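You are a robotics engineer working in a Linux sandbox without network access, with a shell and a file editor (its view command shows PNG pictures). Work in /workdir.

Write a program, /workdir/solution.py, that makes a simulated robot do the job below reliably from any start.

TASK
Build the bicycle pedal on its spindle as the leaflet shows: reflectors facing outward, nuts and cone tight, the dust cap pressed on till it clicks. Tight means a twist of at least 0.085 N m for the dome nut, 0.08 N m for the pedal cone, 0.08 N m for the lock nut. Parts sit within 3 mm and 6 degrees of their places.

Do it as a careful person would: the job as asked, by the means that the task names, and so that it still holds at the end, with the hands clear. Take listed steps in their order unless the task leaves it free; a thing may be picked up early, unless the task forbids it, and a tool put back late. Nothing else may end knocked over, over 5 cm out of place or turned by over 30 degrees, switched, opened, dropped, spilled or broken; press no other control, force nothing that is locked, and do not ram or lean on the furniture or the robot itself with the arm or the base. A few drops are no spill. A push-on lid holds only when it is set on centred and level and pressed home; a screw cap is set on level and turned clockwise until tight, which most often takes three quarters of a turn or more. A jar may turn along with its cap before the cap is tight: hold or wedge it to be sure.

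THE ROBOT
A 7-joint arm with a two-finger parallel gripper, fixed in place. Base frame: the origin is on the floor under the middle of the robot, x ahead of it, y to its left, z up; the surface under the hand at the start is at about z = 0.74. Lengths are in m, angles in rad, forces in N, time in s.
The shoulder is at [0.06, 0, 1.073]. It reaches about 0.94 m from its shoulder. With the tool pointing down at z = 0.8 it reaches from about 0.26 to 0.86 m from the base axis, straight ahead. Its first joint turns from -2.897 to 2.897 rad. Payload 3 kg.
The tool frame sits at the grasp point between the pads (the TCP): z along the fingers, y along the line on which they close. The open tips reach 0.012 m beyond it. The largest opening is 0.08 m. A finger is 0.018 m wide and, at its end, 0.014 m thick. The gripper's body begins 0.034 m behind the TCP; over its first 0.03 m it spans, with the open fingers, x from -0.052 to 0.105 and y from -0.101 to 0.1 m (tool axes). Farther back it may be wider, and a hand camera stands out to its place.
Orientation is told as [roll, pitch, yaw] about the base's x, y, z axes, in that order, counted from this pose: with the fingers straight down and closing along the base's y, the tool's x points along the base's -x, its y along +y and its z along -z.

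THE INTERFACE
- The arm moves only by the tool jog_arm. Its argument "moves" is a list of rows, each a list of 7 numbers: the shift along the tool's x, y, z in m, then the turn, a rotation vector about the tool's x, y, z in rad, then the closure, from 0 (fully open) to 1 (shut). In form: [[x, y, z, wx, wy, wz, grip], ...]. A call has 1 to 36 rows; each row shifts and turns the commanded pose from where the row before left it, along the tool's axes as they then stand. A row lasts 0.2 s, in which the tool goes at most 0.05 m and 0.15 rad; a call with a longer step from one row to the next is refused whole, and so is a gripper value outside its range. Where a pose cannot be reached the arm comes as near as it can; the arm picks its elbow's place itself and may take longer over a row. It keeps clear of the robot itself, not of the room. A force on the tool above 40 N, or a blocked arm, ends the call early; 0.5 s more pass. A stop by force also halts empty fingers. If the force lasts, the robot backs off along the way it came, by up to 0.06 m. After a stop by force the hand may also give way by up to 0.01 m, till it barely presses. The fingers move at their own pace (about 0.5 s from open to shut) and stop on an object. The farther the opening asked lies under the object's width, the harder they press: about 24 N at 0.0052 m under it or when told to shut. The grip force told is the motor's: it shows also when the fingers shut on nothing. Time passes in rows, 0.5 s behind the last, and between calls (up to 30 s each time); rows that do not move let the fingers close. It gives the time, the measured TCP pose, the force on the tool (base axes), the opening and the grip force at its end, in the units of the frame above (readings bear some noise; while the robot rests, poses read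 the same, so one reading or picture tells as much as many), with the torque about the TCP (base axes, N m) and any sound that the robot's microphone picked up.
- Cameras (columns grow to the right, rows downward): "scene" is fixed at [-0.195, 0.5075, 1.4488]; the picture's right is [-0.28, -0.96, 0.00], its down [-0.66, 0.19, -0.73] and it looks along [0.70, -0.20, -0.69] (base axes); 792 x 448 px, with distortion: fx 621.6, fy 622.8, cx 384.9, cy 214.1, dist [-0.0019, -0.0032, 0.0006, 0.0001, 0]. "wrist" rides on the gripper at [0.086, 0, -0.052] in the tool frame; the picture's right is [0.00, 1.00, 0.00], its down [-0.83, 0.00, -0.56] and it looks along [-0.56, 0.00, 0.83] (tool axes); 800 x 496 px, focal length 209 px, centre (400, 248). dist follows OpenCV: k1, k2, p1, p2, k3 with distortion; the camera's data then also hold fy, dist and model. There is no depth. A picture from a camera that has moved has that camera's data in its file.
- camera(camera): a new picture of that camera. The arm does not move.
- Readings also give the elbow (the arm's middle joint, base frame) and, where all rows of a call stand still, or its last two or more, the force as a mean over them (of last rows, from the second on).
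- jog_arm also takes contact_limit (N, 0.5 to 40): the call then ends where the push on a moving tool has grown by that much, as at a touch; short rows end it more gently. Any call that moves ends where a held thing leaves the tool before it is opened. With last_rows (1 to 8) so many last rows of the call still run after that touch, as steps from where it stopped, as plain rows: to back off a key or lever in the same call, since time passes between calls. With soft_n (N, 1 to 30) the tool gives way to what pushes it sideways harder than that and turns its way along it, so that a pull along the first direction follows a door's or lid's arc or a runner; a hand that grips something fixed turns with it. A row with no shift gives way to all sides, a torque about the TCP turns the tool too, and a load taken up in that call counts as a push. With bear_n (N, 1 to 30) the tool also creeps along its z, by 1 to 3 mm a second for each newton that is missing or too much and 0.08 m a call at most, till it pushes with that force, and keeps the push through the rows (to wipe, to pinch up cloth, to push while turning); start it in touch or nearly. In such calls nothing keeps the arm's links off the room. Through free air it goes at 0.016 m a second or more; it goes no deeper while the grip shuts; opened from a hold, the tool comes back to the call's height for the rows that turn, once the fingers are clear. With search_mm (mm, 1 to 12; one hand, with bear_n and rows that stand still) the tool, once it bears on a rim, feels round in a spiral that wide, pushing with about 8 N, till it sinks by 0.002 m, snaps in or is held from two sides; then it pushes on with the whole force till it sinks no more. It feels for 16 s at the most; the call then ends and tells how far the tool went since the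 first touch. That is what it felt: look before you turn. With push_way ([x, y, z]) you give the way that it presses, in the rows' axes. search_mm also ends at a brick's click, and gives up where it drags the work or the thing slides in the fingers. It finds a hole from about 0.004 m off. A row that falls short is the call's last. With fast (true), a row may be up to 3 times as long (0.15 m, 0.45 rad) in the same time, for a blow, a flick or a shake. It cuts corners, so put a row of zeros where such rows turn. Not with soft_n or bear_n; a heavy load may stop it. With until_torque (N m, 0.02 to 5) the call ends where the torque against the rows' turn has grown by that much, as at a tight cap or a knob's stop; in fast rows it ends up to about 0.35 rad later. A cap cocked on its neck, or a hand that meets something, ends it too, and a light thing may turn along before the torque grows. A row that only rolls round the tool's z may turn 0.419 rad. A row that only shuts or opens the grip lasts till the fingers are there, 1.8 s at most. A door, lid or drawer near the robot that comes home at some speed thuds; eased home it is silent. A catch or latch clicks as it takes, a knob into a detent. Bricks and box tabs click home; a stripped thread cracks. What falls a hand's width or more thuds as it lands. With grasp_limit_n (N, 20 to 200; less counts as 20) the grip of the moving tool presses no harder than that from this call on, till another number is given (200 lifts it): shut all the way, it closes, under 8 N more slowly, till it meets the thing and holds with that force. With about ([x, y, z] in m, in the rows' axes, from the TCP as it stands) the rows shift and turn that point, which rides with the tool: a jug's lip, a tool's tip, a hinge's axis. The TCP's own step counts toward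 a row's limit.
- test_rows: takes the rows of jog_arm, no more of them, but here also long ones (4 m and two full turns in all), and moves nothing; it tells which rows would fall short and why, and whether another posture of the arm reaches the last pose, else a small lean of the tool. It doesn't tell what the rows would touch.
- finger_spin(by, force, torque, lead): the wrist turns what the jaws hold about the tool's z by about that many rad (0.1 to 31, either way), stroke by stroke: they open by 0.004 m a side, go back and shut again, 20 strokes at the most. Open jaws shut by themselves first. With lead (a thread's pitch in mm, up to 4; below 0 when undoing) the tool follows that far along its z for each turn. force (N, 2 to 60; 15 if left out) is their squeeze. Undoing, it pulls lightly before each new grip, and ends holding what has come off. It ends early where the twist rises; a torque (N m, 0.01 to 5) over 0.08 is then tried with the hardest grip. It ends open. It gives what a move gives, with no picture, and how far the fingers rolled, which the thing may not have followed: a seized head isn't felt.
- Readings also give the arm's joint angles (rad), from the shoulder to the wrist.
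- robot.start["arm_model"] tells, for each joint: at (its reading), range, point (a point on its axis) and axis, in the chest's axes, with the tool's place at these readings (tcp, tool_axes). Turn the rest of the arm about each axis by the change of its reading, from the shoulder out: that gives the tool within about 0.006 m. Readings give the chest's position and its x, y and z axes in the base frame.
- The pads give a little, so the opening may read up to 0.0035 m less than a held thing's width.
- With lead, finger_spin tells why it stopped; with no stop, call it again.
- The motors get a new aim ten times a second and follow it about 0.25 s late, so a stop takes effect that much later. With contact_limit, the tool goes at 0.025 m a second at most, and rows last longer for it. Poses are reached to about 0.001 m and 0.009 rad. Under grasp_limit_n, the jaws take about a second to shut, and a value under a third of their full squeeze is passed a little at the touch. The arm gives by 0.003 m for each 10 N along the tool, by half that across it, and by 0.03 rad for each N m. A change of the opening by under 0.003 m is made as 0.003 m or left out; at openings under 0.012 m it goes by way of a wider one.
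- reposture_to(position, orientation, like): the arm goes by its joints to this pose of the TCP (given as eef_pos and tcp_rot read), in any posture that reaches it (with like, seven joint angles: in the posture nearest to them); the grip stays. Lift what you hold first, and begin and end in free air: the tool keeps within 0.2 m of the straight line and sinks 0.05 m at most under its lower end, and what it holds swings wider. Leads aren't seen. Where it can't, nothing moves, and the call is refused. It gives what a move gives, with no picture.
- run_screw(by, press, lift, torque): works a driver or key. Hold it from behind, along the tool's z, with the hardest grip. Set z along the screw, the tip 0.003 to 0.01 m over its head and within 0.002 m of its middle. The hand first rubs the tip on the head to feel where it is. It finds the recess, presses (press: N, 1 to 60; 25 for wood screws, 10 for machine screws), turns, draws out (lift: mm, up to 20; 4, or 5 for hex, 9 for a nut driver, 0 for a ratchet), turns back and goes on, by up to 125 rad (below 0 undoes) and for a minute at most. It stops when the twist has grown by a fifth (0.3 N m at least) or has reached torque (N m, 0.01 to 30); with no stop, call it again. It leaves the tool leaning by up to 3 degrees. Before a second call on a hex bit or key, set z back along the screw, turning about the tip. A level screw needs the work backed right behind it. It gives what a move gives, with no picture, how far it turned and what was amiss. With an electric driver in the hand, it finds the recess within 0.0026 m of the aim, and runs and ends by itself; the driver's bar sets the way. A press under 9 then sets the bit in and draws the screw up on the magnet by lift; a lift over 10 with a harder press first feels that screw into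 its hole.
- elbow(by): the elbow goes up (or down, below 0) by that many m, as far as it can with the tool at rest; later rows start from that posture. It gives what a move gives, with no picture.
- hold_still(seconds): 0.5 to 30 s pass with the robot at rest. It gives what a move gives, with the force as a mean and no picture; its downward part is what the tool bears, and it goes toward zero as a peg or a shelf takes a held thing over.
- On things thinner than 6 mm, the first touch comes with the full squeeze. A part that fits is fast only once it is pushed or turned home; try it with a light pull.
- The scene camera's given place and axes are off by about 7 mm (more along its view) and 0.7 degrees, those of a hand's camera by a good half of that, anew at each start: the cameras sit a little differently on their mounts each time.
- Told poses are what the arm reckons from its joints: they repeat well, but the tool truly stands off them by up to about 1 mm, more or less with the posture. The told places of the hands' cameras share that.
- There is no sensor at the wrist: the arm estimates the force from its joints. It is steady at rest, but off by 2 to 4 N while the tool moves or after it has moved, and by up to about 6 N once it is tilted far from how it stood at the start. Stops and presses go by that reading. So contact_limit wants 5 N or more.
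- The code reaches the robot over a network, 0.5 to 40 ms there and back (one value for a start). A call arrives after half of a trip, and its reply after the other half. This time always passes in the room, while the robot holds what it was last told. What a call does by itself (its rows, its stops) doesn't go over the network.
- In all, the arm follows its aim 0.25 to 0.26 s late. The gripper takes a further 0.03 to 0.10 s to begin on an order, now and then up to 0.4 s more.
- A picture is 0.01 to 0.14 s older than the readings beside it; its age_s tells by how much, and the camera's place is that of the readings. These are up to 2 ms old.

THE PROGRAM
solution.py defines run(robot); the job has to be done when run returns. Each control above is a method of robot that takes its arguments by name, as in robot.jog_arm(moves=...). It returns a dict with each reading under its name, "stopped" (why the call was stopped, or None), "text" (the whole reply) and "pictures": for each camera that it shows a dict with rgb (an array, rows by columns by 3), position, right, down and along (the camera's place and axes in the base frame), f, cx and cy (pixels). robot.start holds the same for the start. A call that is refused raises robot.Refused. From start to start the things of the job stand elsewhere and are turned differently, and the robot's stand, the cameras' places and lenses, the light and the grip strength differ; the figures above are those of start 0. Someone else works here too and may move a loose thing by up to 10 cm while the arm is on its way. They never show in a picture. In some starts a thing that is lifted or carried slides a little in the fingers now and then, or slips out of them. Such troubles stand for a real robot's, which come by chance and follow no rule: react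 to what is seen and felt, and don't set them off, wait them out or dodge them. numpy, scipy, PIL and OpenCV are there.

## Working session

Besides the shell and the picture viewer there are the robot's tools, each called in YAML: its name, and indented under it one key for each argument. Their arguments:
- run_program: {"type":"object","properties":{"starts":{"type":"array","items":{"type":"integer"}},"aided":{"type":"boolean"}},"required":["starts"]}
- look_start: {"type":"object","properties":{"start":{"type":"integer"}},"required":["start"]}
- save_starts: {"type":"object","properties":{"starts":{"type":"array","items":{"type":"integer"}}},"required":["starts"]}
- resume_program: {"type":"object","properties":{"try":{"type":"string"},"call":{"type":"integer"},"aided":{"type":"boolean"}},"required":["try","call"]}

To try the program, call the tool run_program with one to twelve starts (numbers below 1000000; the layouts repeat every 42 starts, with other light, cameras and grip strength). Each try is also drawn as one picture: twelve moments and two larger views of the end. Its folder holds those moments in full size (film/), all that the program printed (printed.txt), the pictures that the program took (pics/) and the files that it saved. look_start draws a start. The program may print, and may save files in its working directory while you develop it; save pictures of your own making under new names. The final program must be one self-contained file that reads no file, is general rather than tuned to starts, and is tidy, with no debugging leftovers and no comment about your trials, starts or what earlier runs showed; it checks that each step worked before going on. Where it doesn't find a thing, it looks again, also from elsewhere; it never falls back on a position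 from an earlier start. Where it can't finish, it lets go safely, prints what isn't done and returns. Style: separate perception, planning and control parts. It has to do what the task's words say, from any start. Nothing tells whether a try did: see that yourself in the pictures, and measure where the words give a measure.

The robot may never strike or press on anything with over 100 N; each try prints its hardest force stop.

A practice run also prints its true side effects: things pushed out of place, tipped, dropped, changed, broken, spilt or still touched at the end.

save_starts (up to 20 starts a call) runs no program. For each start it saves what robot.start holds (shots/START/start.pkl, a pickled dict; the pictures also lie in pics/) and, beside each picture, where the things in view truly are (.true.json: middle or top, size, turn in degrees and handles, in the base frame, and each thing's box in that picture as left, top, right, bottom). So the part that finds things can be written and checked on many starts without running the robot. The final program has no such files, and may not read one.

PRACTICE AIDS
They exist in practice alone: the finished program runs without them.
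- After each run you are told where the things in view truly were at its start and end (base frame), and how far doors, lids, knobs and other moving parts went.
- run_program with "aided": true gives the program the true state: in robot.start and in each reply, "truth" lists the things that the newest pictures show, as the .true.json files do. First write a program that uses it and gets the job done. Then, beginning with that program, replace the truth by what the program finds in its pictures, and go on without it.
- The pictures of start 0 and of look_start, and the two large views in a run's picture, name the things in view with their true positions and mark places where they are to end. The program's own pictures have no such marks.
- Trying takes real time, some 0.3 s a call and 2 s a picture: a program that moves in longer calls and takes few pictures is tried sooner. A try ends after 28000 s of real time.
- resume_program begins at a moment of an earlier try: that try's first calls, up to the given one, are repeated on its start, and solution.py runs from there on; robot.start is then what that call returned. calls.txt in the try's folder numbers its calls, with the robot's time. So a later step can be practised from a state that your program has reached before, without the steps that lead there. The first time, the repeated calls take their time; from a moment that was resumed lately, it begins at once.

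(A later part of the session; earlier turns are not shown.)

```bash
cd /workdir; ls runs/048_start1056 | head -20; grep -n "STEP dust cap" runs/048_start1056/log.txt; awk '/STEP dust cap/{f=1} f' runs/048_start1056/log.txt | cut -c1-200 | head -120
```

```text
calls.txt
film
film.png
log.txt
pics
printed.txt
shots.pkl
solution.py
1268:# STEP dust cap
# STEP dust cap
811 r3004 jog_arm {'moves': 4} t1946 [ 637.8 -374.8  912.3] [-0.002, 0.004, -1.833] F[-0.8, -1.6, -1.3] M[0.18, -0.05, -0.12] g22.9/0 q-0.37
812 camera wrist shot 162
813 r3007 jog_arm {'moves': 15} t1949 [ 655.4 -363.9  911.6] [0.002, -0.004, -0.262] F[-0.6, -1.3, -1.5] M[0.12, -0.06, 0.07] g22.9/0 q-0.09
814 camera wrist shot 163
815 r3011 jog_arm {'moves': 18} t1954 [ 638.  -345.8  911.4] [0.0, 0.002, 1.832] F[0.8, -3.0, -0.8] M[0.44, 0.13, -0.05] g22.9/0 q0.27
816 camera wrist shot 164
#  frame (-0.51 0.76 38.34 yaw -0.7 tilt 0.0 -0.1)
#   edges 0.72 0.73 [0.99 0.91 0.91]
#  seen tread (0.05 0.14 0.86 yaw 3.1 tilt -0.0 -0.1) 0.86
#   edges 0.84 0.80 [0.92 1.   1.  ]
#  seen tread (0.34 0.16 -0.10 yaw -1.3 tilt -0.0 -0.0) 0.92
#  SQUARE 3.1 lag 1.7
817 r3028 jog_arm {'moves': 2} t1962 [ 638.  -345.8  911.4] [0.0, 0.002, 1.832] F[0.8, -2.9, -0.8] M[0.42, 0.12, -0.04] g22.9/0 q0.27
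818 r3028 jog_arm {'moves': 1} t1963 [ 638.  -345.8  911.4] [0.0, 0.002, 1.832] F[0.8, -3.0, -0.8] M[0.44, 0.13, -0.04] g44.0/0 q0.27
819 r3030 jog_arm {'moves': 11} t1966 [ 671.2 -328.3  911.9] [0.002, 0.0, 0.822] F[2.6, -1.2, -1.2] M[0.04, 0.16, -0.06] g44.0/0 q0.09
820 r3032 jog_arm {'moves': 20, 'contact_limit': 9} t1970 [ 670.8 -329.1  843. ] [0.002, 0.0, 0.823] F[1.3, -2.3, -0.4] M[0.41, 0.1, 0.08] g44.0/0 q0.09
821 r3043 jog_arm {'moves': 1} t1972 [ 670.9 -328.8  842.9] [0.004, 0.0, 0.823] F[1.6, -2.5, -0.6] M[0.45, 0.14, 0.04] g23.1/28 q0.09
822 r3055 jog_arm {'moves': 5} t1974 [ 672.  -329.9  842.6] [0.009, 0.005, 0.736] F[-1.3, -0.9, -0.7] M[0.51, 0.22, 0.51] g24.0/29 q0.07
823 r3057 jog_arm {'moves': 1} t1974 [ 673.  -330.7  842.4] [0.005, -0.004, 0.711] F[1.6, -2.2, -1.1] M[0.33, 0.16, -0.01] g35.9/0 q0.07
824 r3059 jog_arm {'moves': 12} t1977 [ 637.1 -345.5  911.4] [0.002, -0.002, 1.833] F[0.5, -0.8, -0.5] M[0.18, 0.1, -0.03] g35.9/0 q0.26
825 camera wrist shot 165
826 r3062 jog_arm {'moves': 18} t1981 [ 655.6 -363.3  911.9] [0.0, 0.002, -0.267] F[-0.3, 0.0, -0.1] M[0.17, 0.02, -0.09] g35.9/0 q-0.11
827 camera wrist shot 166
828 r3064 jog_arm {'moves': 15} t1985 [ 637.8 -375.2  911.8] [0.0, 0.002, -1.835] F[0.7, -1.7, -2.8] M[0.31, 0.04, -0.06] g35.9/0 q-0.39
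829 camera wrist shot 167
#  frame (0.31 0.53 38.21 yaw -1.5 tilt -0.1 -0.2)
#   edges 0.68 0.68 [0.84 0.9  1.  ]
#  seen tread (-0.07 0.13 0.67 yaw 2.3 tilt 0.1 0.1) 0.84
#   edges 0.81 0.77 [0.96 0.98 0.95]
#  seen tread (0.14 0.24 -0.00 yaw -1.8 tilt -0.1 0.0) 0.91
#  SQUARE 2.3 lag 4.1
830 r3077 jog_arm {'moves': 2} t1993 [ 637.8 -375.2  911.8] [0.0, 0.0, -1.835] F[0.6, -1.7, -2.8] M[0.31, 0.01, -0.07] g35.9/0 q-0.39
831 r3077 jog_arm {'moves': 1} t1994 [ 637.8 -375.2  911.8] [0.0, 0.0, -1.835] F[0.6, -1.7, -2.8] M[0.3, 0.03, -0.06] g44.0/0 q-0.39
832 r3080 jog_arm {'moves': 22} t1999 [ 672.6 -329.2  911.7] [0.005, -0.001, 0.796] F[-0.1, -1.2, -0.4] M[0.17, -0.1, 0.09] g44.0/0 q0.08
833 r3083 jog_arm {'moves': 20, 'contact_limit': 9} t2004 [ 672.5 -328.8  842.4] [0.005, -0.001, 0.796] F[-0.9, -1.2, -0.5] M[0.32, -0.19, -0.05] g44.0/0 q0.07
834 r3088 jog_arm {'moves': 1} t2004 [ 672.5 -328.8  842.3] [0.005, -0.001, 0.796] F[-0.6, -1.0, -0.6] M[0.31, -0.2, -0.02] g22.7/29 q0.07
835 r3103 jog_arm {'moves': 6} t2006 [ 674.1 -330.7  842.5] [0.004, -0.005, 0.672] F[-1.2, -1.0, 0.8] M[0.2, -0.18, 0.01] g22.9/29 q0.05
836 r3109 jog_arm {'moves': 1} t2007 [ 674.3 -333.3  842.6] [0.009, -0.005, 0.677] F[2.3, -7.0, -2.0] M[0.41, -0.1, 0.19] g34.5/0 q0.05
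837 r3115 jog_arm {'moves': 13} t2008 [ 674.1 -333.4  843.3] [0.012, -0.012, 0.676] F[5.9, -5.7, -4.4] M[0.39, -0.32, -0.09] g34.5/0 q0.06 {'stops so far': '1, the hardest at 44 N', 'stopped in row 2'
# SETBACK the arm was stopped: stopped in row 2: the force on the tool passed its limit at 44 N (the readings are from after the stop); the commanded pose is now the measured one [ 674. -334.  844.]
838 r3121 jog_arm {'moves': 6} t2009 [ 673.7 -332.9  842.8] [0.007, -0.01, 0.675] F[7.1, -6.3, -4.8] M[0.22, -0.26, -0.1] g34.1/0 q0.06 {'stops so far': '2, the hardest at 63 N', 'stopped in row 3': '
839 r3127 jog_arm {'moves': 6} t2010 [ 673.7 -332.9  842.8] [0.009, -0.014, 0.675] F[7.8, -4.7, -5.7] M[0.08, -0.32, -0.05] g34.3/0 q0.06 {'stops so far': '3, the hardest at 63 N', 'stopped in row 3':
840 r3133 jog_arm {'moves': 13} t2011 [ 673.8 -332.9  843.2] [0.012, -0.014, 0.676] F[6.9, -4.0, -5.3] M[0.22, -0.38, -0.03] g34.3/0 q0.06 {'stops so far': '4, the hardest at 63 N', 'stopped in row 2'
# SETBACK the arm was stopped: stopped in row 2: the force on the tool passed its limit at 43 N (the readings are from after the stop); the commanded pose is now the measured one [ 674. -333.  844.]
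841 r3138 jog_arm {'moves': 6} t2012 [ 671.2 -331.2  844.9] [0.019, -0.009, 0.673] F[-2.9, -0.5, -0.1] M[0.19, -0.33, -0.19] g32.1/0 q0.06 {'stops so far': '5, the hardest at 63 N', 'stopped in row 3'
842 r3141 jog_arm {'moves': 6} t2014 [ 671.3 -331.7  909.4] [0.021, -0.009, 0.673] F[-0.4, -1.0, -1.9] M[0.08, -0.03, -0.06] g35.6/0 q0.06 {'stops so far': '5, the hardest at 63 N'}
843 r3143 jog_arm {'moves': 12} t2017 [ 638.4 -346.2  912.1] [0.004, -0.005, 1.834] F[-0.8, -3.0, 0.4] M[0.19, 0.05, -0.05] g35.6/0 q0.25 {'stops so far': '5, the hardest at 63 N'}
844 camera wrist shot 168
845 r3145 jog_arm {'moves': 18} t2021 [ 655.8 -364.4  911.6] [0.002, 0.005, -0.264] F[0.8, 0.5, -1.4] M[0.11, 0.07, -0.15] g35.6/0 q-0.12 {'stops so far': '5, the hardest at 63 N'}
846 camera wrist shot 169
847 r3148 jog_arm {'moves': 15} t2024 [ 637.7 -374.8  912.2] [0.0, 0.0, -1.829] F[1.3, 0.4, -2.9] M[0.02, 0.0, -0.04] g35.6/0 q-0.40 {'stops so far': '5, the hardest at 63 N'}
848 camera wrist shot 170
#  frame (0.59 0.37 38.34 yaw 1.3 tilt 0.0 -0.1)
#   edges 0.72 0.73 [0.9  0.87 0.98]
#  seen tread (-0.36 -0.30 1.35 yaw -5.2 tilt -0.1 -0.1) 0.86
#   edges 0.77 0.74 [0.98 0.99 1.  ]
#  seen tread (-0.22 0.08 0.06 yaw -1.8 tilt -0.2 -0.0) 0.88
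#  SQUARE 5.2 lag 1.7
849 r3160 jog_arm {'moves': 2} t2033 [ 637.8 -374.8  912.2] [0.0, 0.0, -1.829] F[1.3, 0.5, -2.9] M[0.01, 0.01, -0.03] g35.6/0 q-0.40 {'stops so far': '5, the hardest at 63 N'}
850 r3161 jog_arm {'moves': 1} t2033 [ 637.8 -374.8  912.2] [0.0, 0.0, -1.829] F[1.3, 0.4, -2.9] M[0.0, 0.01, -0.04] g43.8/0 q-0.40 {'stops so far': '5, the hardest at 63 N'}
851 r3164 jog_arm {'moves': 22} t2038 [ 672.7 -329.1  911.9] [0.007, 0.001, 0.716] F[-2.1, -0.6, -0.1] M[0.13, -0.36, -0.08] g43.8/0 q0.06 {'stops so far': '5, the hardest at 63 N'}
852 r3166 jog_arm {'moves': 20, 'contact_limit': 9} t2043 [ 672.4 -328.8  842.7] [0.007, 0.001, 0.716] F[-0.7, -0.9, -0.9] M[0.2, -0.03, 0.02] g43.8/0 q0.05 {'stops so far': '5, the hardest at 63 N'}
853 r3171 jog_arm {'moves': 1} t2044 [ 672.7 -329.   842.6] [0.007, 0.001, 0.716] F[-0.4, -1.1, -1.1] M[0.11, -0.06, -0.05] g23.1/29 q0.05 {'stops so far': '5, the hardest at 63 N'}
854 r3185 jog_arm {'moves': 6} t2046 [ 670.9 -327.4  842.4] [-0.002, -0.002, 0.852] F[-0.3, -2.5, -0.6] M[0.1, -0.17, -0.02] g23.1/29 q0.08 {'stops so far': '5, the hardest at 63 N'}
855 r3189 jog_arm {'moves': 1} t2046 [ 671.  -327.4  842.4] [0.007, -0.005, 0.852] F[-0.8, -1.5, -0.5] M[0.14, -0.1, -0.08] g36.1/0 q0.08 {'stops so far': '5, the hardest at 63 N'}
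856 r3192 jog_arm {'moves': 11} t2049 [ 637.  -346.2  911.5] [0.003, 0.002, 1.831] F[0.3, -1.4, -1.7] M[0.36, -0.02, -0.05] g36.1/0 q0.25 {'stops so far': '5, the hardest at 63 N'}
857 camera wrist shot 171
858 r3195 jog_arm {'moves': 18} t2054 [ 656.  -364.   911.2] [0.003, 0.004, -0.262] F[-1.7, -2.2, -1.5] M[0.33, -0.33, -0.09] g36.1/0 q-0.12 {'stops so far': '5, the hardest at 63 N'}
859 camera wrist shot 172
860 r3197 jog_arm {'moves': 15} t2057 [ 637.2 -375.   912. ] [0.003, 0.0, -1.835] F[0.1, -1.3, -0.7] M[0.27, 0.09, 0.04] g36.1/0 q-0.40 {'stops so far': '5, the hardest at 63 N'}
861 camera wrist shot 173
#  frame (0.19 0.55 38.24 yaw 2.2 tilt 0.0 -0.1)
#   edges 0.70 0.71 [0.85 0.89 0.99]
#  seen tread (-0.39 -0.49 1.00 yaw 1.7 tilt -0.1 -0.0) 0.85
#   edges 0.72 0.71 [1.   0.97 0.88]
#  seen tread (-0.17 -0.09 0.80 yaw -2.0 tilt -0.1 0.1) 0.86
862 r3209 jog_arm {'moves': 2} t2065 [ 637.2 -374.9  911.9] [0.002, 0.0, -1.835] F[0.2, -1.3, -0.7] M[0.24, 0.1, 0.02] g36.1/0 q-0.40 {'stops so far': '5, the hardest at 63 N'}
863 r3210 jog_arm {'moves': 1} t2066 [ 637.2 -374.9  911.9] [0.002, 0.0, -1.835] F[0.1, -1.3, -0.7] M[0.27, 0.09, 0.02] g44.0/0 q-0.40 {'stops so far': '5, the hardest at 63 N'}
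864 r3213 jog_arm {'moves': 21} t2071 [ 560.9 -173.5  850.8] [0.003, 0.0, 0.523] F[-0.3, -1.9, 0.1] M[0.38, -0.09, 0.02] g44.0/0 q-0.02 {'stops so far': '5, the hardest at 63 N'}
865 camera wrist shot 174
#  confirm dust cap (562.04 -172.66 740.00 yaw -0.0 tilt -0.0 0.0) moved 0.5 0.59
866 r3215 jog_arm {'moves': 3} t2072 [ 561.7 -172.7  798.2] [0.003, 0.0, 0.523] F[-0.3, -2.7, -1.1] M[0.28, -0.11, 0.01] g44.0/0 q-0.02 {'stops so far': '5, the hardest at 63 N'}
867 camera wrist shot 175
#  confirm dust cap (562.07 -172.84 739.99 yaw 0.0 tilt -0.0 0.0) moved 0.2 0.60
868 r3218 jog_arm {'moves': 9, 'contact_limit': 9} t2075 [ 561.8 -171.9  772.4] [0.003, 0.0, 0.523] F[-0.6, -1.2, -0.7] M[0.21, -0.05, 0.0] g44.0/0 q-0.01 {'stops so far': '5, the hardest at 63 N'}
869 r3219 jog_arm {'moves': 1} t2076 [ 561.8 -171.9  772.4] [0.003, 0.0, 0.523] F[-0.6, -1.2, -0.7] M[0.21, -0.07, 0.01] g29.0/29 q-0.01 {'stops so far': '5, the hardest at 63 N'}
870 camera wrist shot 176
#   at rest: off [-0.  -0.6] change [ 0.26 -0.22  0.01] [ 0.  0. -0.] 0.65
#  took dust cap gap 29.0 lean -0 twist 49 hold (-0.23 -0.30 -32.56 yaw -30.1 tilt 0.1 0.2)
871 r3222 jog_arm {'moves': 3} t2077 [ 561.8 -171.9  797.3] [0.003, 0.0, 0.523] F[-1.4, -1.4, -1.0] M[0.34, -0.22, -0.08] g29.0/28 q-0.02 {'stops so far': '5, the hardest at 63 N'}
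872 r3226 jog_arm {'moves': 13} t2081 [ 642.3 -360.   930.8] [0.009, -0.003, 0.3] F[-0.8, 0.3, -1.3] M[0.03, -0.19, 0.07] g29.0/30 q-0.10 {'stops so far': '5, the hardest at 63 N'}
873 camera wrist shot 177
#   in flight: change [-0.09  0.04  0.14] [-0. -0. -0.] 0.73 0.72 <- 0.69
874 r3228 jog_arm {'moves': 3} t2082 [ 641.7 -359.6  921.7] [0.009, -0.003, 0.3] F[-0.3, 0.0, -0.8] M[0.06, -0.19, -0.05] g29.0/30 q-0.10 {'stops so far': '5, the hardest at 63 N'}
875 r3229 jog_arm {'moves': 3} t2083 [ 641.2 -359.7  921.8] [0.009, -0.003, 0.3] F[-0.5, -1.1, -1.4] M[0.21, -0.24, -0.06] g29.0/29 q-0.10 {'stops so far': '5, the hardest at 63 N'}
876 r3230 jog_arm {'moves': 3} t2084 [ 641.3 -359.8  921.9] [0.009, -0.003, 0.3] F[0.0, -0.4, -1.3] M[-0.05, -0.27, -0.03] g29.0/29 q-0.10 {'stops so far': '5, the hardest at 63 N'}
#   line [0.18 0.03]
877 r3238 jog_arm {'moves': 19, 'contact_limit': 7} t2089 [ 641.4 -360.   887.8] [0.009, -0.003, 0.3] F[-1.1, -1.7, -2.4] M[0.17, -0.27, -0.01] g29.0/29 q-0.09 {'stops so far': '5, the hardest at 63 N
#   lowered to [-0.08 -0.23  1.7 ] [-1.1 -1.7 -2.4] False
878 r3244 jog_arm {'moves': 4} t2090 [ 641.9 -360.4  887.6] [0.007, -0.003, 0.3] F[-1.8, -1.2, 2.7] M[0.17, -0.14, -0.04] g29.0/29 q-0.09 {'stops so far': '5, the hardest at 63 N'}
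#   pressed None [-1.8 -1.2  2.7] [ 0.4 -0.5  2.7]
879 r3249 jog_arm {'moves': 3} t2091 [ 642.1 -360.1  887.7] [0.006, -0.005, 0.3] F[-2.3, -1.8, 5.9] M[0.17, -0.14, -0.02] g29.0/29 q-0.09 {'stops so far': '5, the hardest at 63 N'}
#   pressed None [-2.3 -1.8  5.9] [ 0.6 -0.2  2.8]
880 r3254 jog_arm {'moves': 3} t2092 [ 642.  -360.   887.6] [0.005, -0.007, 0.3] F[-1.1, -1.6, 7.1] M[0.16, -0.19, -0.01] g29.0/29 q-0.09 {'stops so far': '5, the hardest at 63 N'}
#   pressed None [-1.1 -1.6  7.1] [ 0.5 -0.1  2.7]
881 r3258 jog_arm {'moves': 3} t2093 [ 642.2 -360.2  887.6] [0.004, -0.007, 0.3] F[-2.0, -1.0, 10.3] M[0.12, -0.16, -0.04] g29.0/28 q-0.09 {'stops so far': '5, the hardest at 63 N'}
#   pressed None [-2.  -1.  10.3] [ 0.7 -0.3  2.7]
882 r3263 jog_arm {'moves': 3} t2094 [ 642.3 -360.3  887.5] [0.004, -0.009, 0.3] F[-2.2, -1.0, 11.9] M[0.13, -0.16, -0.07] g29.0/28 q-0.09 {'stops so far': '5, the hardest at 63 N'}
#   pressed None [-2.2 -1.  11.9] [ 0.8 -0.4  2.6]
883 r3268 jog_arm {'moves': 3} t2096 [ 642.6 -360.5  887.4] [0.004, -0.009, 0.3] F[-2.3, -0.6, 13.7] M[0.13, -0.17, -0.06] g29.0/29 q-0.09 {'stops so far': '5, the hardest at 63 N'}
#   pressed None [-2.3 -0.6 13.7] [ 1.1 -0.6  2.5]
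884 r3273 jog_arm {'moves': 3} t2097 [ 643.1 -360.5  885.9] [0.004, -0.009, 0.3] F[-3.7, 0.4, 14.7] M[0.09, -0.28, -0.1] g29.0/29 q-0.09 {'stops so far': '5, the hardest at 63 N'}
#   pressed None [-3.7  0.4 14.7] [ 1.6 -0.6  1. ]
885 r3278 jog_arm {'moves': 3} t2098 [ 643.2 -360.6  884.5] [0.004, -0.009, 0.3] F[-3.8, 0.3, 14.8] M[0.09, -0.34, -0.06] g28.8/29 q-0.09 {'stops so far': '5, the hardest at 63 N'}
#   pressed None [-3.8  0.3 14.8] [ 1.7 -0.7 -0.4]
886 r3283 jog_arm {'moves': 3} t2099 [ 643.4 -360.7  883.8] [0.004, -0.009, 0.3] F[-4.7, 1.0, 16.9] M[0.11, -0.31, -0.07] g28.8/29 q-0.09 {'stops so far': '5, the hardest at 63 N'}
#   pressed None [-4.7  1.  16.9] [ 1.9 -0.8 -1.1]
887 r3288 jog_arm {'moves': 3} t2100 [ 643.3 -360.7  883.7] [0.004, -0.01, 0.3] F[-3.5, 1.4, 19.2] M[0.1, -0.34, -0.05] g28.8/28 q-0.09 {'stops so far': '5, the hardest at 63 N'}
#   pressed None [-3.5  1.4 19.2] [ 1.8 -0.8 -1.2]
```

```bash
cd /workdir; awk '/STEP dust cap/{f=1} f' runs/048_start1056/log.txt | cut -c1-230 | sed -n '121,200p' | sed "s/{'stops so far[^}]*}//"; cat runs/048_start1056/printed.txt | tail -30 | cut -c1-250
```

```text
888 r3297 jog_arm {'moves': 1} t2102 [ 643.1 -360.7  884. ] [0.004, -0.01, 0.3] F[-1.2, -1.2, -2.8] M[0.11, -0.34, -0.18] g36.7/0 q-0.09 
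889 r3298 jog_arm {'moves': 4} t2104 [ 641.5 -359.3  911.7] [0.003, -0.003, 0.3] F[0.3, -2.0, -2.4] M[0.25, 0.09, -0.02] g36.7/0 q-0.09 
890 r3298 jog_arm {'moves': 4} t2105 [ 656.4 -356.3  911.5] [0.006, -0.002, 0.262] F[0.0, -1.1, -1.2] M[0.25, -0.07, 0.03] g36.7/0 q-0.10 
891 camera wrist shot 178
892 r3302 jog_arm {'moves': 18} t2109 [ 637.8 -374.9  911.8] [0.002, 0.004, -1.836] F[-0.8, -1.3, 0.7] M[0.23, -0.26, 0.04] g36.7/0 q-0.45 
893 camera wrist shot 179
#  frame (-0.19 0.47 38.35 yaw 1.9 tilt 0.2 -0.2)
#   edges 0.72 0.72 [0.96 0.98]
#  seen tread (-0.28 -1.10 0.27 yaw 1.5 tilt -0.1 -0.2) 0.86
#   edges 0.72 0.70 [0.91 0.91]
#  seen tread (-0.46 -0.17 0.95 yaw -2.6 tilt -0.2 0.2) 0.86
#   edges 0.59 0.59 [0.96 0.89]
#  seen dust cap (0.30 -0.30 1.20 yaw 0.0 tilt -0.0 -0.1) 0.79
# SETBACK the dust cap is not in its place [ 638. -375.  912.]
894 r3312 jog_arm {'moves': 3} t2116 [ 637.7 -375.2  931.5] [0.002, 0.001, -1.834] F[-0.2, -1.9, 0.3] M[0.34, -0.07, 0.06] g36.7/0 q-0.46 
895 r3313 jog_arm {'moves': 4} t2117 [ 637.5 -374.5  911.6] [-0.001, 0.003, -1.834] F[-0.1, -1.5, -0.6] M[0.26, -0.13, -0.13] g36.7/0 q-0.45 
896 camera wrist shot 180
897 r3316 jog_arm {'moves': 18} t2121 [ 655.5 -356.8  911.4] [0.005, 0.0, 0.264] F[-0.8, -1.1, -0.4] M[0.23, -0.12, -0.02] g36.7/0 q-0.08 
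898 camera wrist shot 181
#  frame (-0.03 0.34 38.45 yaw 1.4 tilt 0.2 -0.2)
#   edges 0.74 0.72 [0.96 0.94]
#  seen tread (-0.38 -0.66 0.10 yaw 2.0 tilt -0.1 -0.2) 0.87
#   edges 0.65 0.64 [0.99 0.97]
#  seen tread (-0.52 -0.02 0.44 yaw -1.9 tilt -0.2 0.1) 0.82
#   edges 0.57 0.57 [0.9  0.95]
#  seen dust cap (0.25 0.07 1.26 yaw 0.0 tilt -0.1 -0.2) 0.79
#  MEND dust cap 1.3
899 r3326 jog_arm {'moves': 2} t2128 [ 655.5 -356.6  911.4] [0.005, 0.0, 0.264] F[-0.9, -1.2, -0.4] M[0.24, -0.12, -0.01] g36.7/0 q-0.08 
900 r3326 jog_arm {'moves': 1} t2129 [ 655.5 -356.6  911.4] [0.005, 0.0, 0.264] F[-0.8, -1.2, -0.4] M[0.22, -0.13, -0.01] g0.0/23 q-0.08 
901 r3327 jog_arm {'moves': 4} t2130 [ 641.7 -360.5  921.4] [0.005, 0.009, 0.281] F[0.4, -1.8, -0.1] M[0.33, 0.05, -0.01] g0.0/22 q-0.09 
902 r3327 jog_arm {'moves': 2} t2131 [ 641.8 -360.2  908.9] [0.007, 0.009, 0.281] F[-0.9, -2.3, -0.4] M[0.3, -0.2, 0.05] g0.0/23 q-0.09 
903 r3330 jog_arm {'moves': 8} t2133 [ 641.9 -360.5  900.9] [0.005, 0.009, 0.281] F[-0.8, -1.6, 0.1] M[0.28, -0.1, -0.14] g0.0/22 q-0.09 
#   pressed None [-0.8 -1.6  0.1] [-0.  -0.2  0.8]
904 r3334 jog_arm {'moves': 3} t2134 [ 642.2 -360.7  900.8] [0.005, 0.007, 0.281] F[-1.2, -1.2, 3.4] M[0.27, -0.11, -0.12] g0.0/22 q-0.09 
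#   pressed None [-1.2 -1.2  3.4] [ 0.3 -0.4  0.7]
905 r3338 jog_arm {'moves': 3} t2135 [ 642.2 -360.3  900.8] [0.004, 0.007, 0.281] F[-1.0, -2.0, 4.9] M[0.3, -0.11, -0.14] g0.0/22 q-0.09 
#   pressed None [-1.  -2.   4.9] [ 0.3 -0.   0.7]
906 r3343 jog_arm {'moves': 3} t2136 [ 642.8 -360.5  900.8] [0.004, 0.005, 0.281] F[-1.8, -1.7, 7.9] M[0.28, -0.07, -0.05] g0.0/22 q-0.09 
#   pressed None [-1.8 -1.7  7.9] [ 0.9 -0.2  0.7]
907 r3347 jog_arm {'moves': 3} t2138 [ 642.4 -360.5  900.8] [0.002, 0.005, 0.281] F[-1.1, -1.6, 9.9] M[0.28, -0.08, -0.05] g0.0/22 q-0.09 
#   pressed None [-1.1 -1.6  9.9] [ 0.5 -0.2  0.7]
908 r3352 jog_arm {'moves': 3} t2139 [ 642.7 -360.7  900.7] [0.002, 0.003, 0.281] F[-1.9, -1.3, 13.1] M[0.29, -0.09, -0.06] g0.0/23 q-0.09 
#   pressed None [-1.9 -1.3 13.1] [ 0.8 -0.4  0.6]
909 r3356 jog_arm {'moves': 3} t2140 [ 642.7 -360.9  900.7] [0.0, 0.004, 0.281] F[-2.0, -1.0, 14.8] M[0.31, -0.12, -0.05] g0.0/23 q-0.09 
#   pressed None [-2.  -1.  14.8] [ 0.8 -0.6  0.6]
910 r3360 jog_arm {'moves': 3} t2141 [ 643.1 -361.2  900.4] [0.0, 0.002, 0.281] F[-2.7, -0.4, 17.9] M[0.28, -0.1, -0.07] g0.0/23 q-0.09 
#   pressed None [-2.7 -0.4 17.9] [ 1.2 -0.9  0.3]
911 r3364 jog_arm {'moves': 3} t2142 [ 643.6 -361.3  900.2] [0.0, 0.002, 0.281] F[-2.7, -1.1, 19.0] M[0.31, -0.04, -0.01] g0.0/23 q-0.09 
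#   pressed None [-2.7 -1.1 19. ] [ 1.7 -1.   0.1]
912 r3368 jog_arm {'moves': 3} t2143 [ 643.8 -361.3  900.2] [-0.001, 0.002, 0.281] F[-2.7, -1.5, 20.6] M[0.3, -0.01, 0.03] g0.0/23 q-0.09 
#   pressed None [-2.7 -1.5 20.6] [ 1.9 -1.   0.1]
913 r3371 jog_arm {'moves': 3} t2144 [ 642.  -360.2  911.9] [0.005, 0.009, 0.281] F[-0.7, -2.4, -1.2] M[0.23, -0.1, -0.06] g0.0/23 q-0.09 
914 r3372 jog_arm {'moves': 4} t2146 [ 656.5 -356.2  912.1] [0.003, -0.002, 0.263] F[1.1, -1.3, -1.0] M[0.1, -0.05, 0.05] g0.0/23 q-0.08 
915 camera wrist shot 182
916 r3374 jog_arm {'moves': 18} t2150 [ 637.9 -374.6  912. ] [-0.002, 0.002, -1.831] F[-1.0, -0.9, -1.3] M[0.14, -0.08, -0.01] g0.0/23 q-0.44 
917 camera wrist shot 183
#  frame (0.23 0.11 38.33 yaw 1.0 tilt 0.1 -0.3)
#   edges 0.75 0.72 [0.99 1.  ]
#  seen tread (-0.26 -0.74 0.15 yaw 2.0 tilt -0.1 -0.1) 0.87
#   edges 0.71 0.67 [0.99 0.96]
#  seen tread (-0.28 -0.01 -0.00 yaw -2.1 tilt -0.2 0.1) 0.85
#   edges 0.64 0.65 [0.93 0.9 ]
#  seen dust cap (0.14 -0.25 1.16 yaw 0.0 tilt -0.1 0.1) 0.82
918 r3386 jog_arm {'moves': 12} t2159 [ 638.  -374.9 1064.9] [-0.002, 0.002, -1.831] F[-0.1, 0.2, -2.8] M[0.05, 0.04, -0.05] g0.0/23 q-0.49 
Setback: the part has left the fingers.
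Setback: the jaws closed to 5.5 mm on the reflector.
Setback: the part has left the fingers.
Setback: the part has left the fingers.
Setback: the lock nut is upside down.
Setback: the arm was stopped: stopped in row 2: the force on the tool passed its limit at 44 N (the readings are from after the stop); the commanded pose is now the measured one.
Setback: the arm was stopped: stopped in row 2: the force on the tool passed its limit at 43 N (the readings are from after the stop); the commanded pose is now the measured one.
Setback: the dust cap is not in its place.
The pedal is built.
```

```bash
cd /workdir; cat src/a_kit.py; cat tmp/lib3.py
```

```text
def resting(shape, *turns):
    """The poses of a shape that is turned in each of these ways and set on the ground."""
    poses = []
    for pose in turns:
        points = carry(pose, shape.skeleton)
        poses.append(shift(*-carry(pose, [0, 0, shape.middle[2]])[:2], -points[:, 2].min()) @ pose)
    return (np.eye(4), *poses)


def lying(*spins, tip=pi / 2):
    return [turn(y=tip) @ turn(z=spin) for spin in spins]


def hollow_end(inner, outer):
    """Pairs of points on the foot of a round part: one in its hollow, one on the rim."""
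    return np.stack([np.c_[polygon(radius, 12), np.zeros(12)] for radius in (inner, outer)], 1)


def tread_slot():
    """Pairs of points on a tread: one in the mouth of its slot, one on the face beside that."""
    front = [[[15, 2.5 * side, z], [15, 8.8 * side, z]] for side in SIDES for z in (15, 30, 45, 61, 63, 65)]
    return np.array(front + [[[9.7, y, 68], [5, y, 68]] for y in (-7, -5, -3, 3, 5, 7)])


def reflector_flanges():
    """Pairs of points on a reflector's front: one on a flange, which looks darker, and one on the lens beside it."""
    return np.array([[[1.4, 6.5 * side, z], [4.8, 2.5 * side, z]] for side in SIDES for z in range(18, 47, 7)])


ALL_ROUND, QUARTERS = tuple(np.arange(24) * pi / 12), tuple(np.arange(4) * pi / 2)


@dataclass(frozen=True, eq=False)
class Kind:
    """A kind of part, and how the hand holds it. Headings are the hand's, counted from the part's x."""
    name: str
    shape: Shape
    colour: str
    period: float               # turn about its bore after which it looks the same; 0 if it is round
    bore: float                 # radius of the hole or hollow in its top
    width: float                # between the jaws
    grip_height: float          # of the TCP over its foot, when it is fitted
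    headings: tuple             # with which it can be fitted
    rests: tuple                # ways in which it can rest on the table, upright first
    slant: float = 0.0          # how far the hand may lean when it is fitted
    steadiness: float = 0.03    # tilt from which it rights itself when it is let go
    spare_grips: tuple = ()     # headings and widths with which it can be moved, but not fitted
    two_ended: bool = False     # it looks much the same upside down, but has to be fitted the right way up
    reversible: bool = False    # it looks just the same upside down
    hollows: np.ndarray = ()    # pairs of points whose contrast tells its ends and sides apart

    @property
    def grips(self):
        return [(heading, self.width) for heading in self.headings] + list(self.spare_grips)

    @property
    def tall(self):
        return self.grip_height > 40


RACE_KIND = Kind("ball race", RACE, "speckled", 0, 5, 18.6, 12.3, ALL_ROUND, resting(RACE, *lying(0)), slant=0.15,
                 steadiness=0.5, reversible=True)
FRAME_KIND = Kind("frame", FRAME, "steel", pi, 10, 24, 80, tuple(np.radians([-15, 15, 165, 195])),
                  resting(FRAME, *lying(pi / 2 - 0.09, pi / 2 + 0.09, tip=1.614), turn(y=pi)), steadiness=0.08,
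                  spare_grips=(*((heading + pi / 4, 24) for heading in QUARTERS), (pi / 2, 61), (-pi / 2, 61)))
TREAD_KIND = Kind("tread", TREAD, "black", 2 * pi, 0, 24, 70, (pi, 0), resting(TREAD, *lying(0)), steadiness=0.08,
                  spare_grips=tuple((a, 24 * abs(np.cos(a)) + 27 * abs(np.sin(a))) for a in ALL_ROUND),
                  two_ended=True, hollows=tread_slot())
REFLECTOR_KIND = Kind("reflector", REFLECTOR, "orange", 2 * pi, 0, 15.8, 59, (pi, 0),
                      resting(REFLECTOR, *lying(0, pi / 2)), slant=0.1, spare_grips=((pi / 2, 6.2), (-pi / 2, 6.2)),
                      reversible=True, hollows=reflector_flanges())
PLATE_KIND = Kind("end plate", PLATE, "steel", pi, 13, 31, 8, (0, pi), resting(PLATE), slant=0.1, reversible=True)
DOME_KIND = Kind("dome nut", DOME, "brass", 0, 0, 14, 12.8, ALL_ROUND, resting(DOME, *lying(0)), steadiness=0.35,
                 two_ended=True)
CONE_KIND = Kind("cone", CONE, "dark steel", 0, 0, 20, 12.8, ALL_ROUND, resting(CONE, *lying(0)), steadiness=0.35,
                 two_ended=True)
LOCK_NUT_KIND = Kind("lock nut", LOCK_NUT, "steel", pi / 3, 4.8, 14, 12.8, ALL_ROUND[::4],
                     resting(LOCK_NUT, *lying(pi / 6)), steadiness=0.5, reversible=True,
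                     spare_grips=tuple((a, 16) for a in ALL_ROUND))
CAP_KIND = Kind("dust cap", CAP, "black", 0, 0, 30, 32, ALL_ROUND, resting(CAP, *lying(0)), steadiness=0.3,
                two_ended=True, hollows=hollow_end(9, 13.5))

LOOSE_KINDS = (FRAME_KIND, TREAD_KIND, TREAD_KIND, CAP_KIND, CONE_KIND, DOME_KIND, DOME_KIND, LOCK_NUT_KIND)
TRAY_PLACES = ((RACE_KIND, upright(91.5, 1.5, 20)), (RACE_KIND, upright(84.5, 64.5, 20)),
               (REFLECTOR_KIND, upright(13, 64.5, 10)), (REFLECTOR_KIND, upright(-33, 64.5, 10, pi)),
               (PLATE_KIND, upright(0, 0, 22)))


@dataclass(eq=False)
class Part:
    kind: Kind
    pose: np.ndarray                        # as last known
    place: np.ndarray = None                # where it comes in the tray, if it does
    stowed: bool = False                    # it is at that place
    lost: bool = False
    fitted: bool = False
    missed_at: tuple = ()                   # places where it was looked for in vain
    use_cost: Callable = lambda hold: 0     # how ill a hold suits its fitting
exec(open('/workdir/tmp/lib2.py').read())
def log(run): return open(rundir(run)+'/log.txt').read()
def shop_of(run):
    stand,tray,leaf,views,S=world(run); L=log(run)
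    shop=Workshop(None); shop.stand,shop.tray,shop.leaflet=stand,tray,leaf
    shop.evidence=Evidence(views); shop.table=table_top(shop.evidence,stand[:3,3])
    shop.parts=[Part(k,tray@p,p,stowed=True) for k,p in TRAY_PLACES]+[Part(KINDS[m[1]],unps(m[2])) for m in re.finditer(r'# found (.*?) (\(.*?\))',L)][:8]
    shop.background=Evidence(views,shop.obstacles()[3:])
    return shop,S
def events(run,pat):
    """(last shots, match) for each log line matching"""
    cur=[]
    for l in log(run).split('\n'):
        m=re.search(r'camera wrist shot (\d+)',l)
        if m: cur.append(int(m[1]))
        m=re.search(pat,l)
        if m: yield cur[-3:],m
def arr(t): return np.array(list(map(float,t.split())))
def topmap(things,centre,r=200,sc=1.5,extra=()):
    im=np.full((int(2*r*sc),)*2+(3,),255,np.uint8)
    def px(p): return ((np.c_[-(p[:,1]-centre[1]),-(p[:,0]-centre[0])]+r)*sc).astype(np.int32)
    for lst,col in ((things,(90,90,90)),(extra,(0,0,255))):
        for sh,P in lst:
            for c in sh.corners: cv2.polylines(im,[cv2.convexHull(px(carry(P,c)))],True,col,1)
    cv2.rectangle(im,(0,0),im.shape[:2],(0,0,0),1); return im
```

```bash
cd /workdir; for d in runs/04[3-8]_start*; do if [ -f $d/log.txt ]; then echo "$d: $(grep -c 'pressed' $d/log.txt) $(grep 'pressed' $d/log.txt | grep -v None | tail -2 | cut -c1-120 | tr '\n' '|') last: $(grep 'pressed' $d/log.txt | tail -1 | cut -c1-90)"; fi; done; cat dev.py | head -80
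```

```text
runs/044_start1031: 8 #   pressed snap [-1.7  1.1 18.2] [-0.2  1.3 -1.9]| last: #   pressed snap [-1.7  1.1 18.2] [-0.2  1.3 -1.9]
runs/044_start1035: 7 #   pressed snap [-1.2 -5.6 20.1] [0.3 0.4 1.2]| last: #   pressed snap [-1.2 -5.6 20.1] [0.3 0.4 1.2]
runs/045_start27: 0  last: 
runs/045_start3: 0  last: 
runs/045_start8: 0  last: 
runs/047_start1040: 0  last: 
runs/047_start1044: 0  last: 
runs/048_start1047: 9 #   pressed snap [-2.6  1.9 21.3] [ 2.2  0.9 -0. ]| last: #   pressed snap [-2.6  1.9 21.3] [ 2.2  0.9 -0. ]
runs/048_start1048: 8 #   pressed snap [-4.1 -3.8 21.1] [0.4 1.  0.4]| last: #   pressed snap [-4.1 -3.8 21.1] [0.4 1.  0.4]
runs/048_start1049: 6 #   pressed snap [-1.9 -4.8 16.2] [0.3 1.2 1.6]| last: #   pressed snap [-1.9 -4.8 16.2] [0.3 1.2 1.6]
runs/048_start1050: 6 #   pressed snap [-3.2 -1.6 20.7] [0.5 1.2 1. ]| last: #   pressed snap [-3.2 -1.6 20.7] [0.5 1.2 1. ]
runs/048_start1051: 19 #   pressed snap [-2.1 -5.4 24.7] [0.4 2.4 1.7]| last: #   pressed snap [-2.1 -5.4 24.7] [0.4 2.4 1.7]
runs/048_start1052: 7 #   pressed snap [-2.5 -0.7 15.9] [0.1 0.5 1.7]| last: #   pressed snap [-2.5 -0.7 15.9] [0.1 0.5 1.7]
runs/048_start1053: 7 #   pressed snap [-1.4 -1.7 17.8] [0.1 1.3 0.2]| last: #   pressed snap [-1.4 -1.7 17.8] [0.1 1.3 0.2]
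runs/048_start1054: 6 #   pressed snap [-1.5 -4.1 17. ] [0.1 1.3 1.3]| last: #   pressed snap [-1.5 -4.1 17. ] [0.1 1.3 1.3]
runs/048_start1055: 7 #   pressed snap [-2.2 -3.1 19.3] [0.2 1.6 1.4]| last: #   pressed snap [-2.2 -3.1 19.3] [0.2 1.6 1.4]
runs/048_start1056: 20  last: #   pressed None [-2.7 -1.5 20.6] [ 1.9 -1.   0.1]

# ---- development helpers ----
import pickle,time
T0=time.time()
SHOTS=[]; LOG=open('log.txt','w')
class Spy:
    def __init__(s,robot): s.r=robot; s.start=robot.start; s.Refused=robot.Refused; s.last=robot.start; s.n=0
    def __getattr__(s,name):
        def call(**kw):
            d=getattr(s.r,name)(**kw); s.n+=1
            if name=='camera':
                p=dict(d['pictures'][kw['camera']]); p['tag']=str(s.n); p['cam']=kw['camera']; p['read']={k:v for k,v in s.last.items() if k not in('pictures','truth')}; p['truth']=d.get('truth'); p['mount']=s.arm.mount; del p['rgb']; SHOTS.append(p)
                LOG.write('%d camera %s shot %d\n'%(s.n,kw['camera'],len(SHOTS)-1))
            else:
                if 'eef_pos' in d: s.last=d
                LOG.write('%d r%.0f %s %s %s\n'%(s.n,time.time()-T0,name,{k:(len(v) if k=='moves' else v) for k,v in kw.items()},brief(d)))
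            LOG.flush(); return d
        return call
def brief(d):
    if 'eef_pos' not in d: return d['text']
    x={k:v for k,v in d.items() if k not in ('stopped','text','time','eef_pos','tcp_rot','wrist_force','moment','finger_gap','grasp_force','joint angles','elbow',"joints allow a turn about the tool's z of",'chest position','chest axes','pictures','truth','mean force','arm_model')}
    return 't%.0f %s %s F%s M%s g%.1f/%.0f %s'%(d['time'],np.round(np.array(d['eef_pos'])*1000,1),d['tcp_rot'],d['wrist_force'],d['moment'],d['finger_gap']*1000,d['grasp_force'],'q%.2f '%d['joint angles'][2]+str(x).replace('; the commanded pose now lies on the row\'s line, as far along as the tool got','').replace('the force on the tool changed by as much as was asked','touch') if x else 'q%.2f'%d['joint angles'][2])
def dump(): pickle.dump(SHOTS,open('shots.pkl','wb'))
def tag(t): SHOTS[-1]['tag']=t
def ps(T): return '(%.2f %.2f %.2f yaw %.1f tilt %.1f %.1f)'%(*T[:3,3],np.degrees(yaw_of(T)),np.degrees(T[0,2]),np.degrees(T[1,2]))

def note(*a): LOG.write('# '+' '.join(map(str,a))+'\n'); LOG.flush()
D=np.radians
cv2.setNumThreads(1)
DROPS=0
STOP=99
def inject(asm,step):
    """practice only: let go of the part somewhere early on its way"""
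    shop,arm=asm.shop,asm.arm
    if len(asm.done)>=STOP: raise Unfinished('practice stop')
    rng=np.random.default_rng(int(abs(shop.stand[0,3]))*100+len(asm.done))
    if rng.random()>DROPS*(1.3 if step.kind.tall else .8)/13: return
    def travel(goal):
        if not (shop.held is step.part and norm((goal-shop.stand)[:2,3])<60): return Workshop.travel(shop,goal)
        del shop.travel
        rows,poses=arm.rows_to(route(arm.aim,goal,arm.gap,shop.obstacles(),shop.load()),40,.14)
        k=int(rng.integers(0,min(12,max(1,len(rows)-3)))); rows=[[0.]*6+[1.]]*2+rows[:k+2]
        rows=[r[:6]+[1-(arm.gap+12)/OPEN if i>=k else 1.] for i,r in enumerate(rows)]
        arm.reading=arm.call('jog_arm',moves=rows); arm.aim=arm.measured; arm.jaws(0)
        note('INJECTED',step.name,k,arm.aim[:3,3].round()); raise Dropped
    shop.travel=travel
```

```bash
cd /workdir; tail -45 runs/048_start1056/calls.txt | cut -c1-260
```

```text
874 2082.1 s jog_arm
875 2083.2 s jog_arm
876 2084.3 s jog_arm
877 2088.7 s jog_arm
878 2090.0 s jog_arm
879 2091.1 s jog_arm
880 2092.2 s jog_arm
881 2093.3 s jog_arm
882 2094.5 s jog_arm
883 2095.6 s jog_arm
884 2096.7 s jog_arm
885 2097.9 s jog_arm
886 2099.0 s jog_arm
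887 2100.1 s jog_arm
888 2102.3 s jog_arm
889 2103.6 s jog_arm
890 2105.0 s jog_arm
891 2105.0 s camera
892 2109.2 s jog_arm
893 2109.2 s camera
894 2115.8 s jog_arm
895 2117.2 s jog_arm
896 2117.2 s camera
897 2121.4 s jog_arm
898 2121.4 s camera
899 2127.7 s jog_arm
900 2128.6 s jog_arm
901 2129.9 s jog_arm
902 2130.8 s jog_arm
903 2133.0 s jog_arm
904 2134.1 s jog_arm
905 2135.2 s jog_arm
906 2136.3 s jog_arm
907 2137.5 s jog_arm
908 2138.6 s jog_arm
909 2139.7 s jog_arm
910 2140.8 s jog_arm
911 2142.0 s jog_arm
912 2143.1 s jog_arm
913 2144.2 s jog_arm
914 2145.6 s jog_arm
915 2145.6 s camera
916 2149.8 s jog_arm
917 2149.8 s camera
918 2158.9 s jog_arm
```

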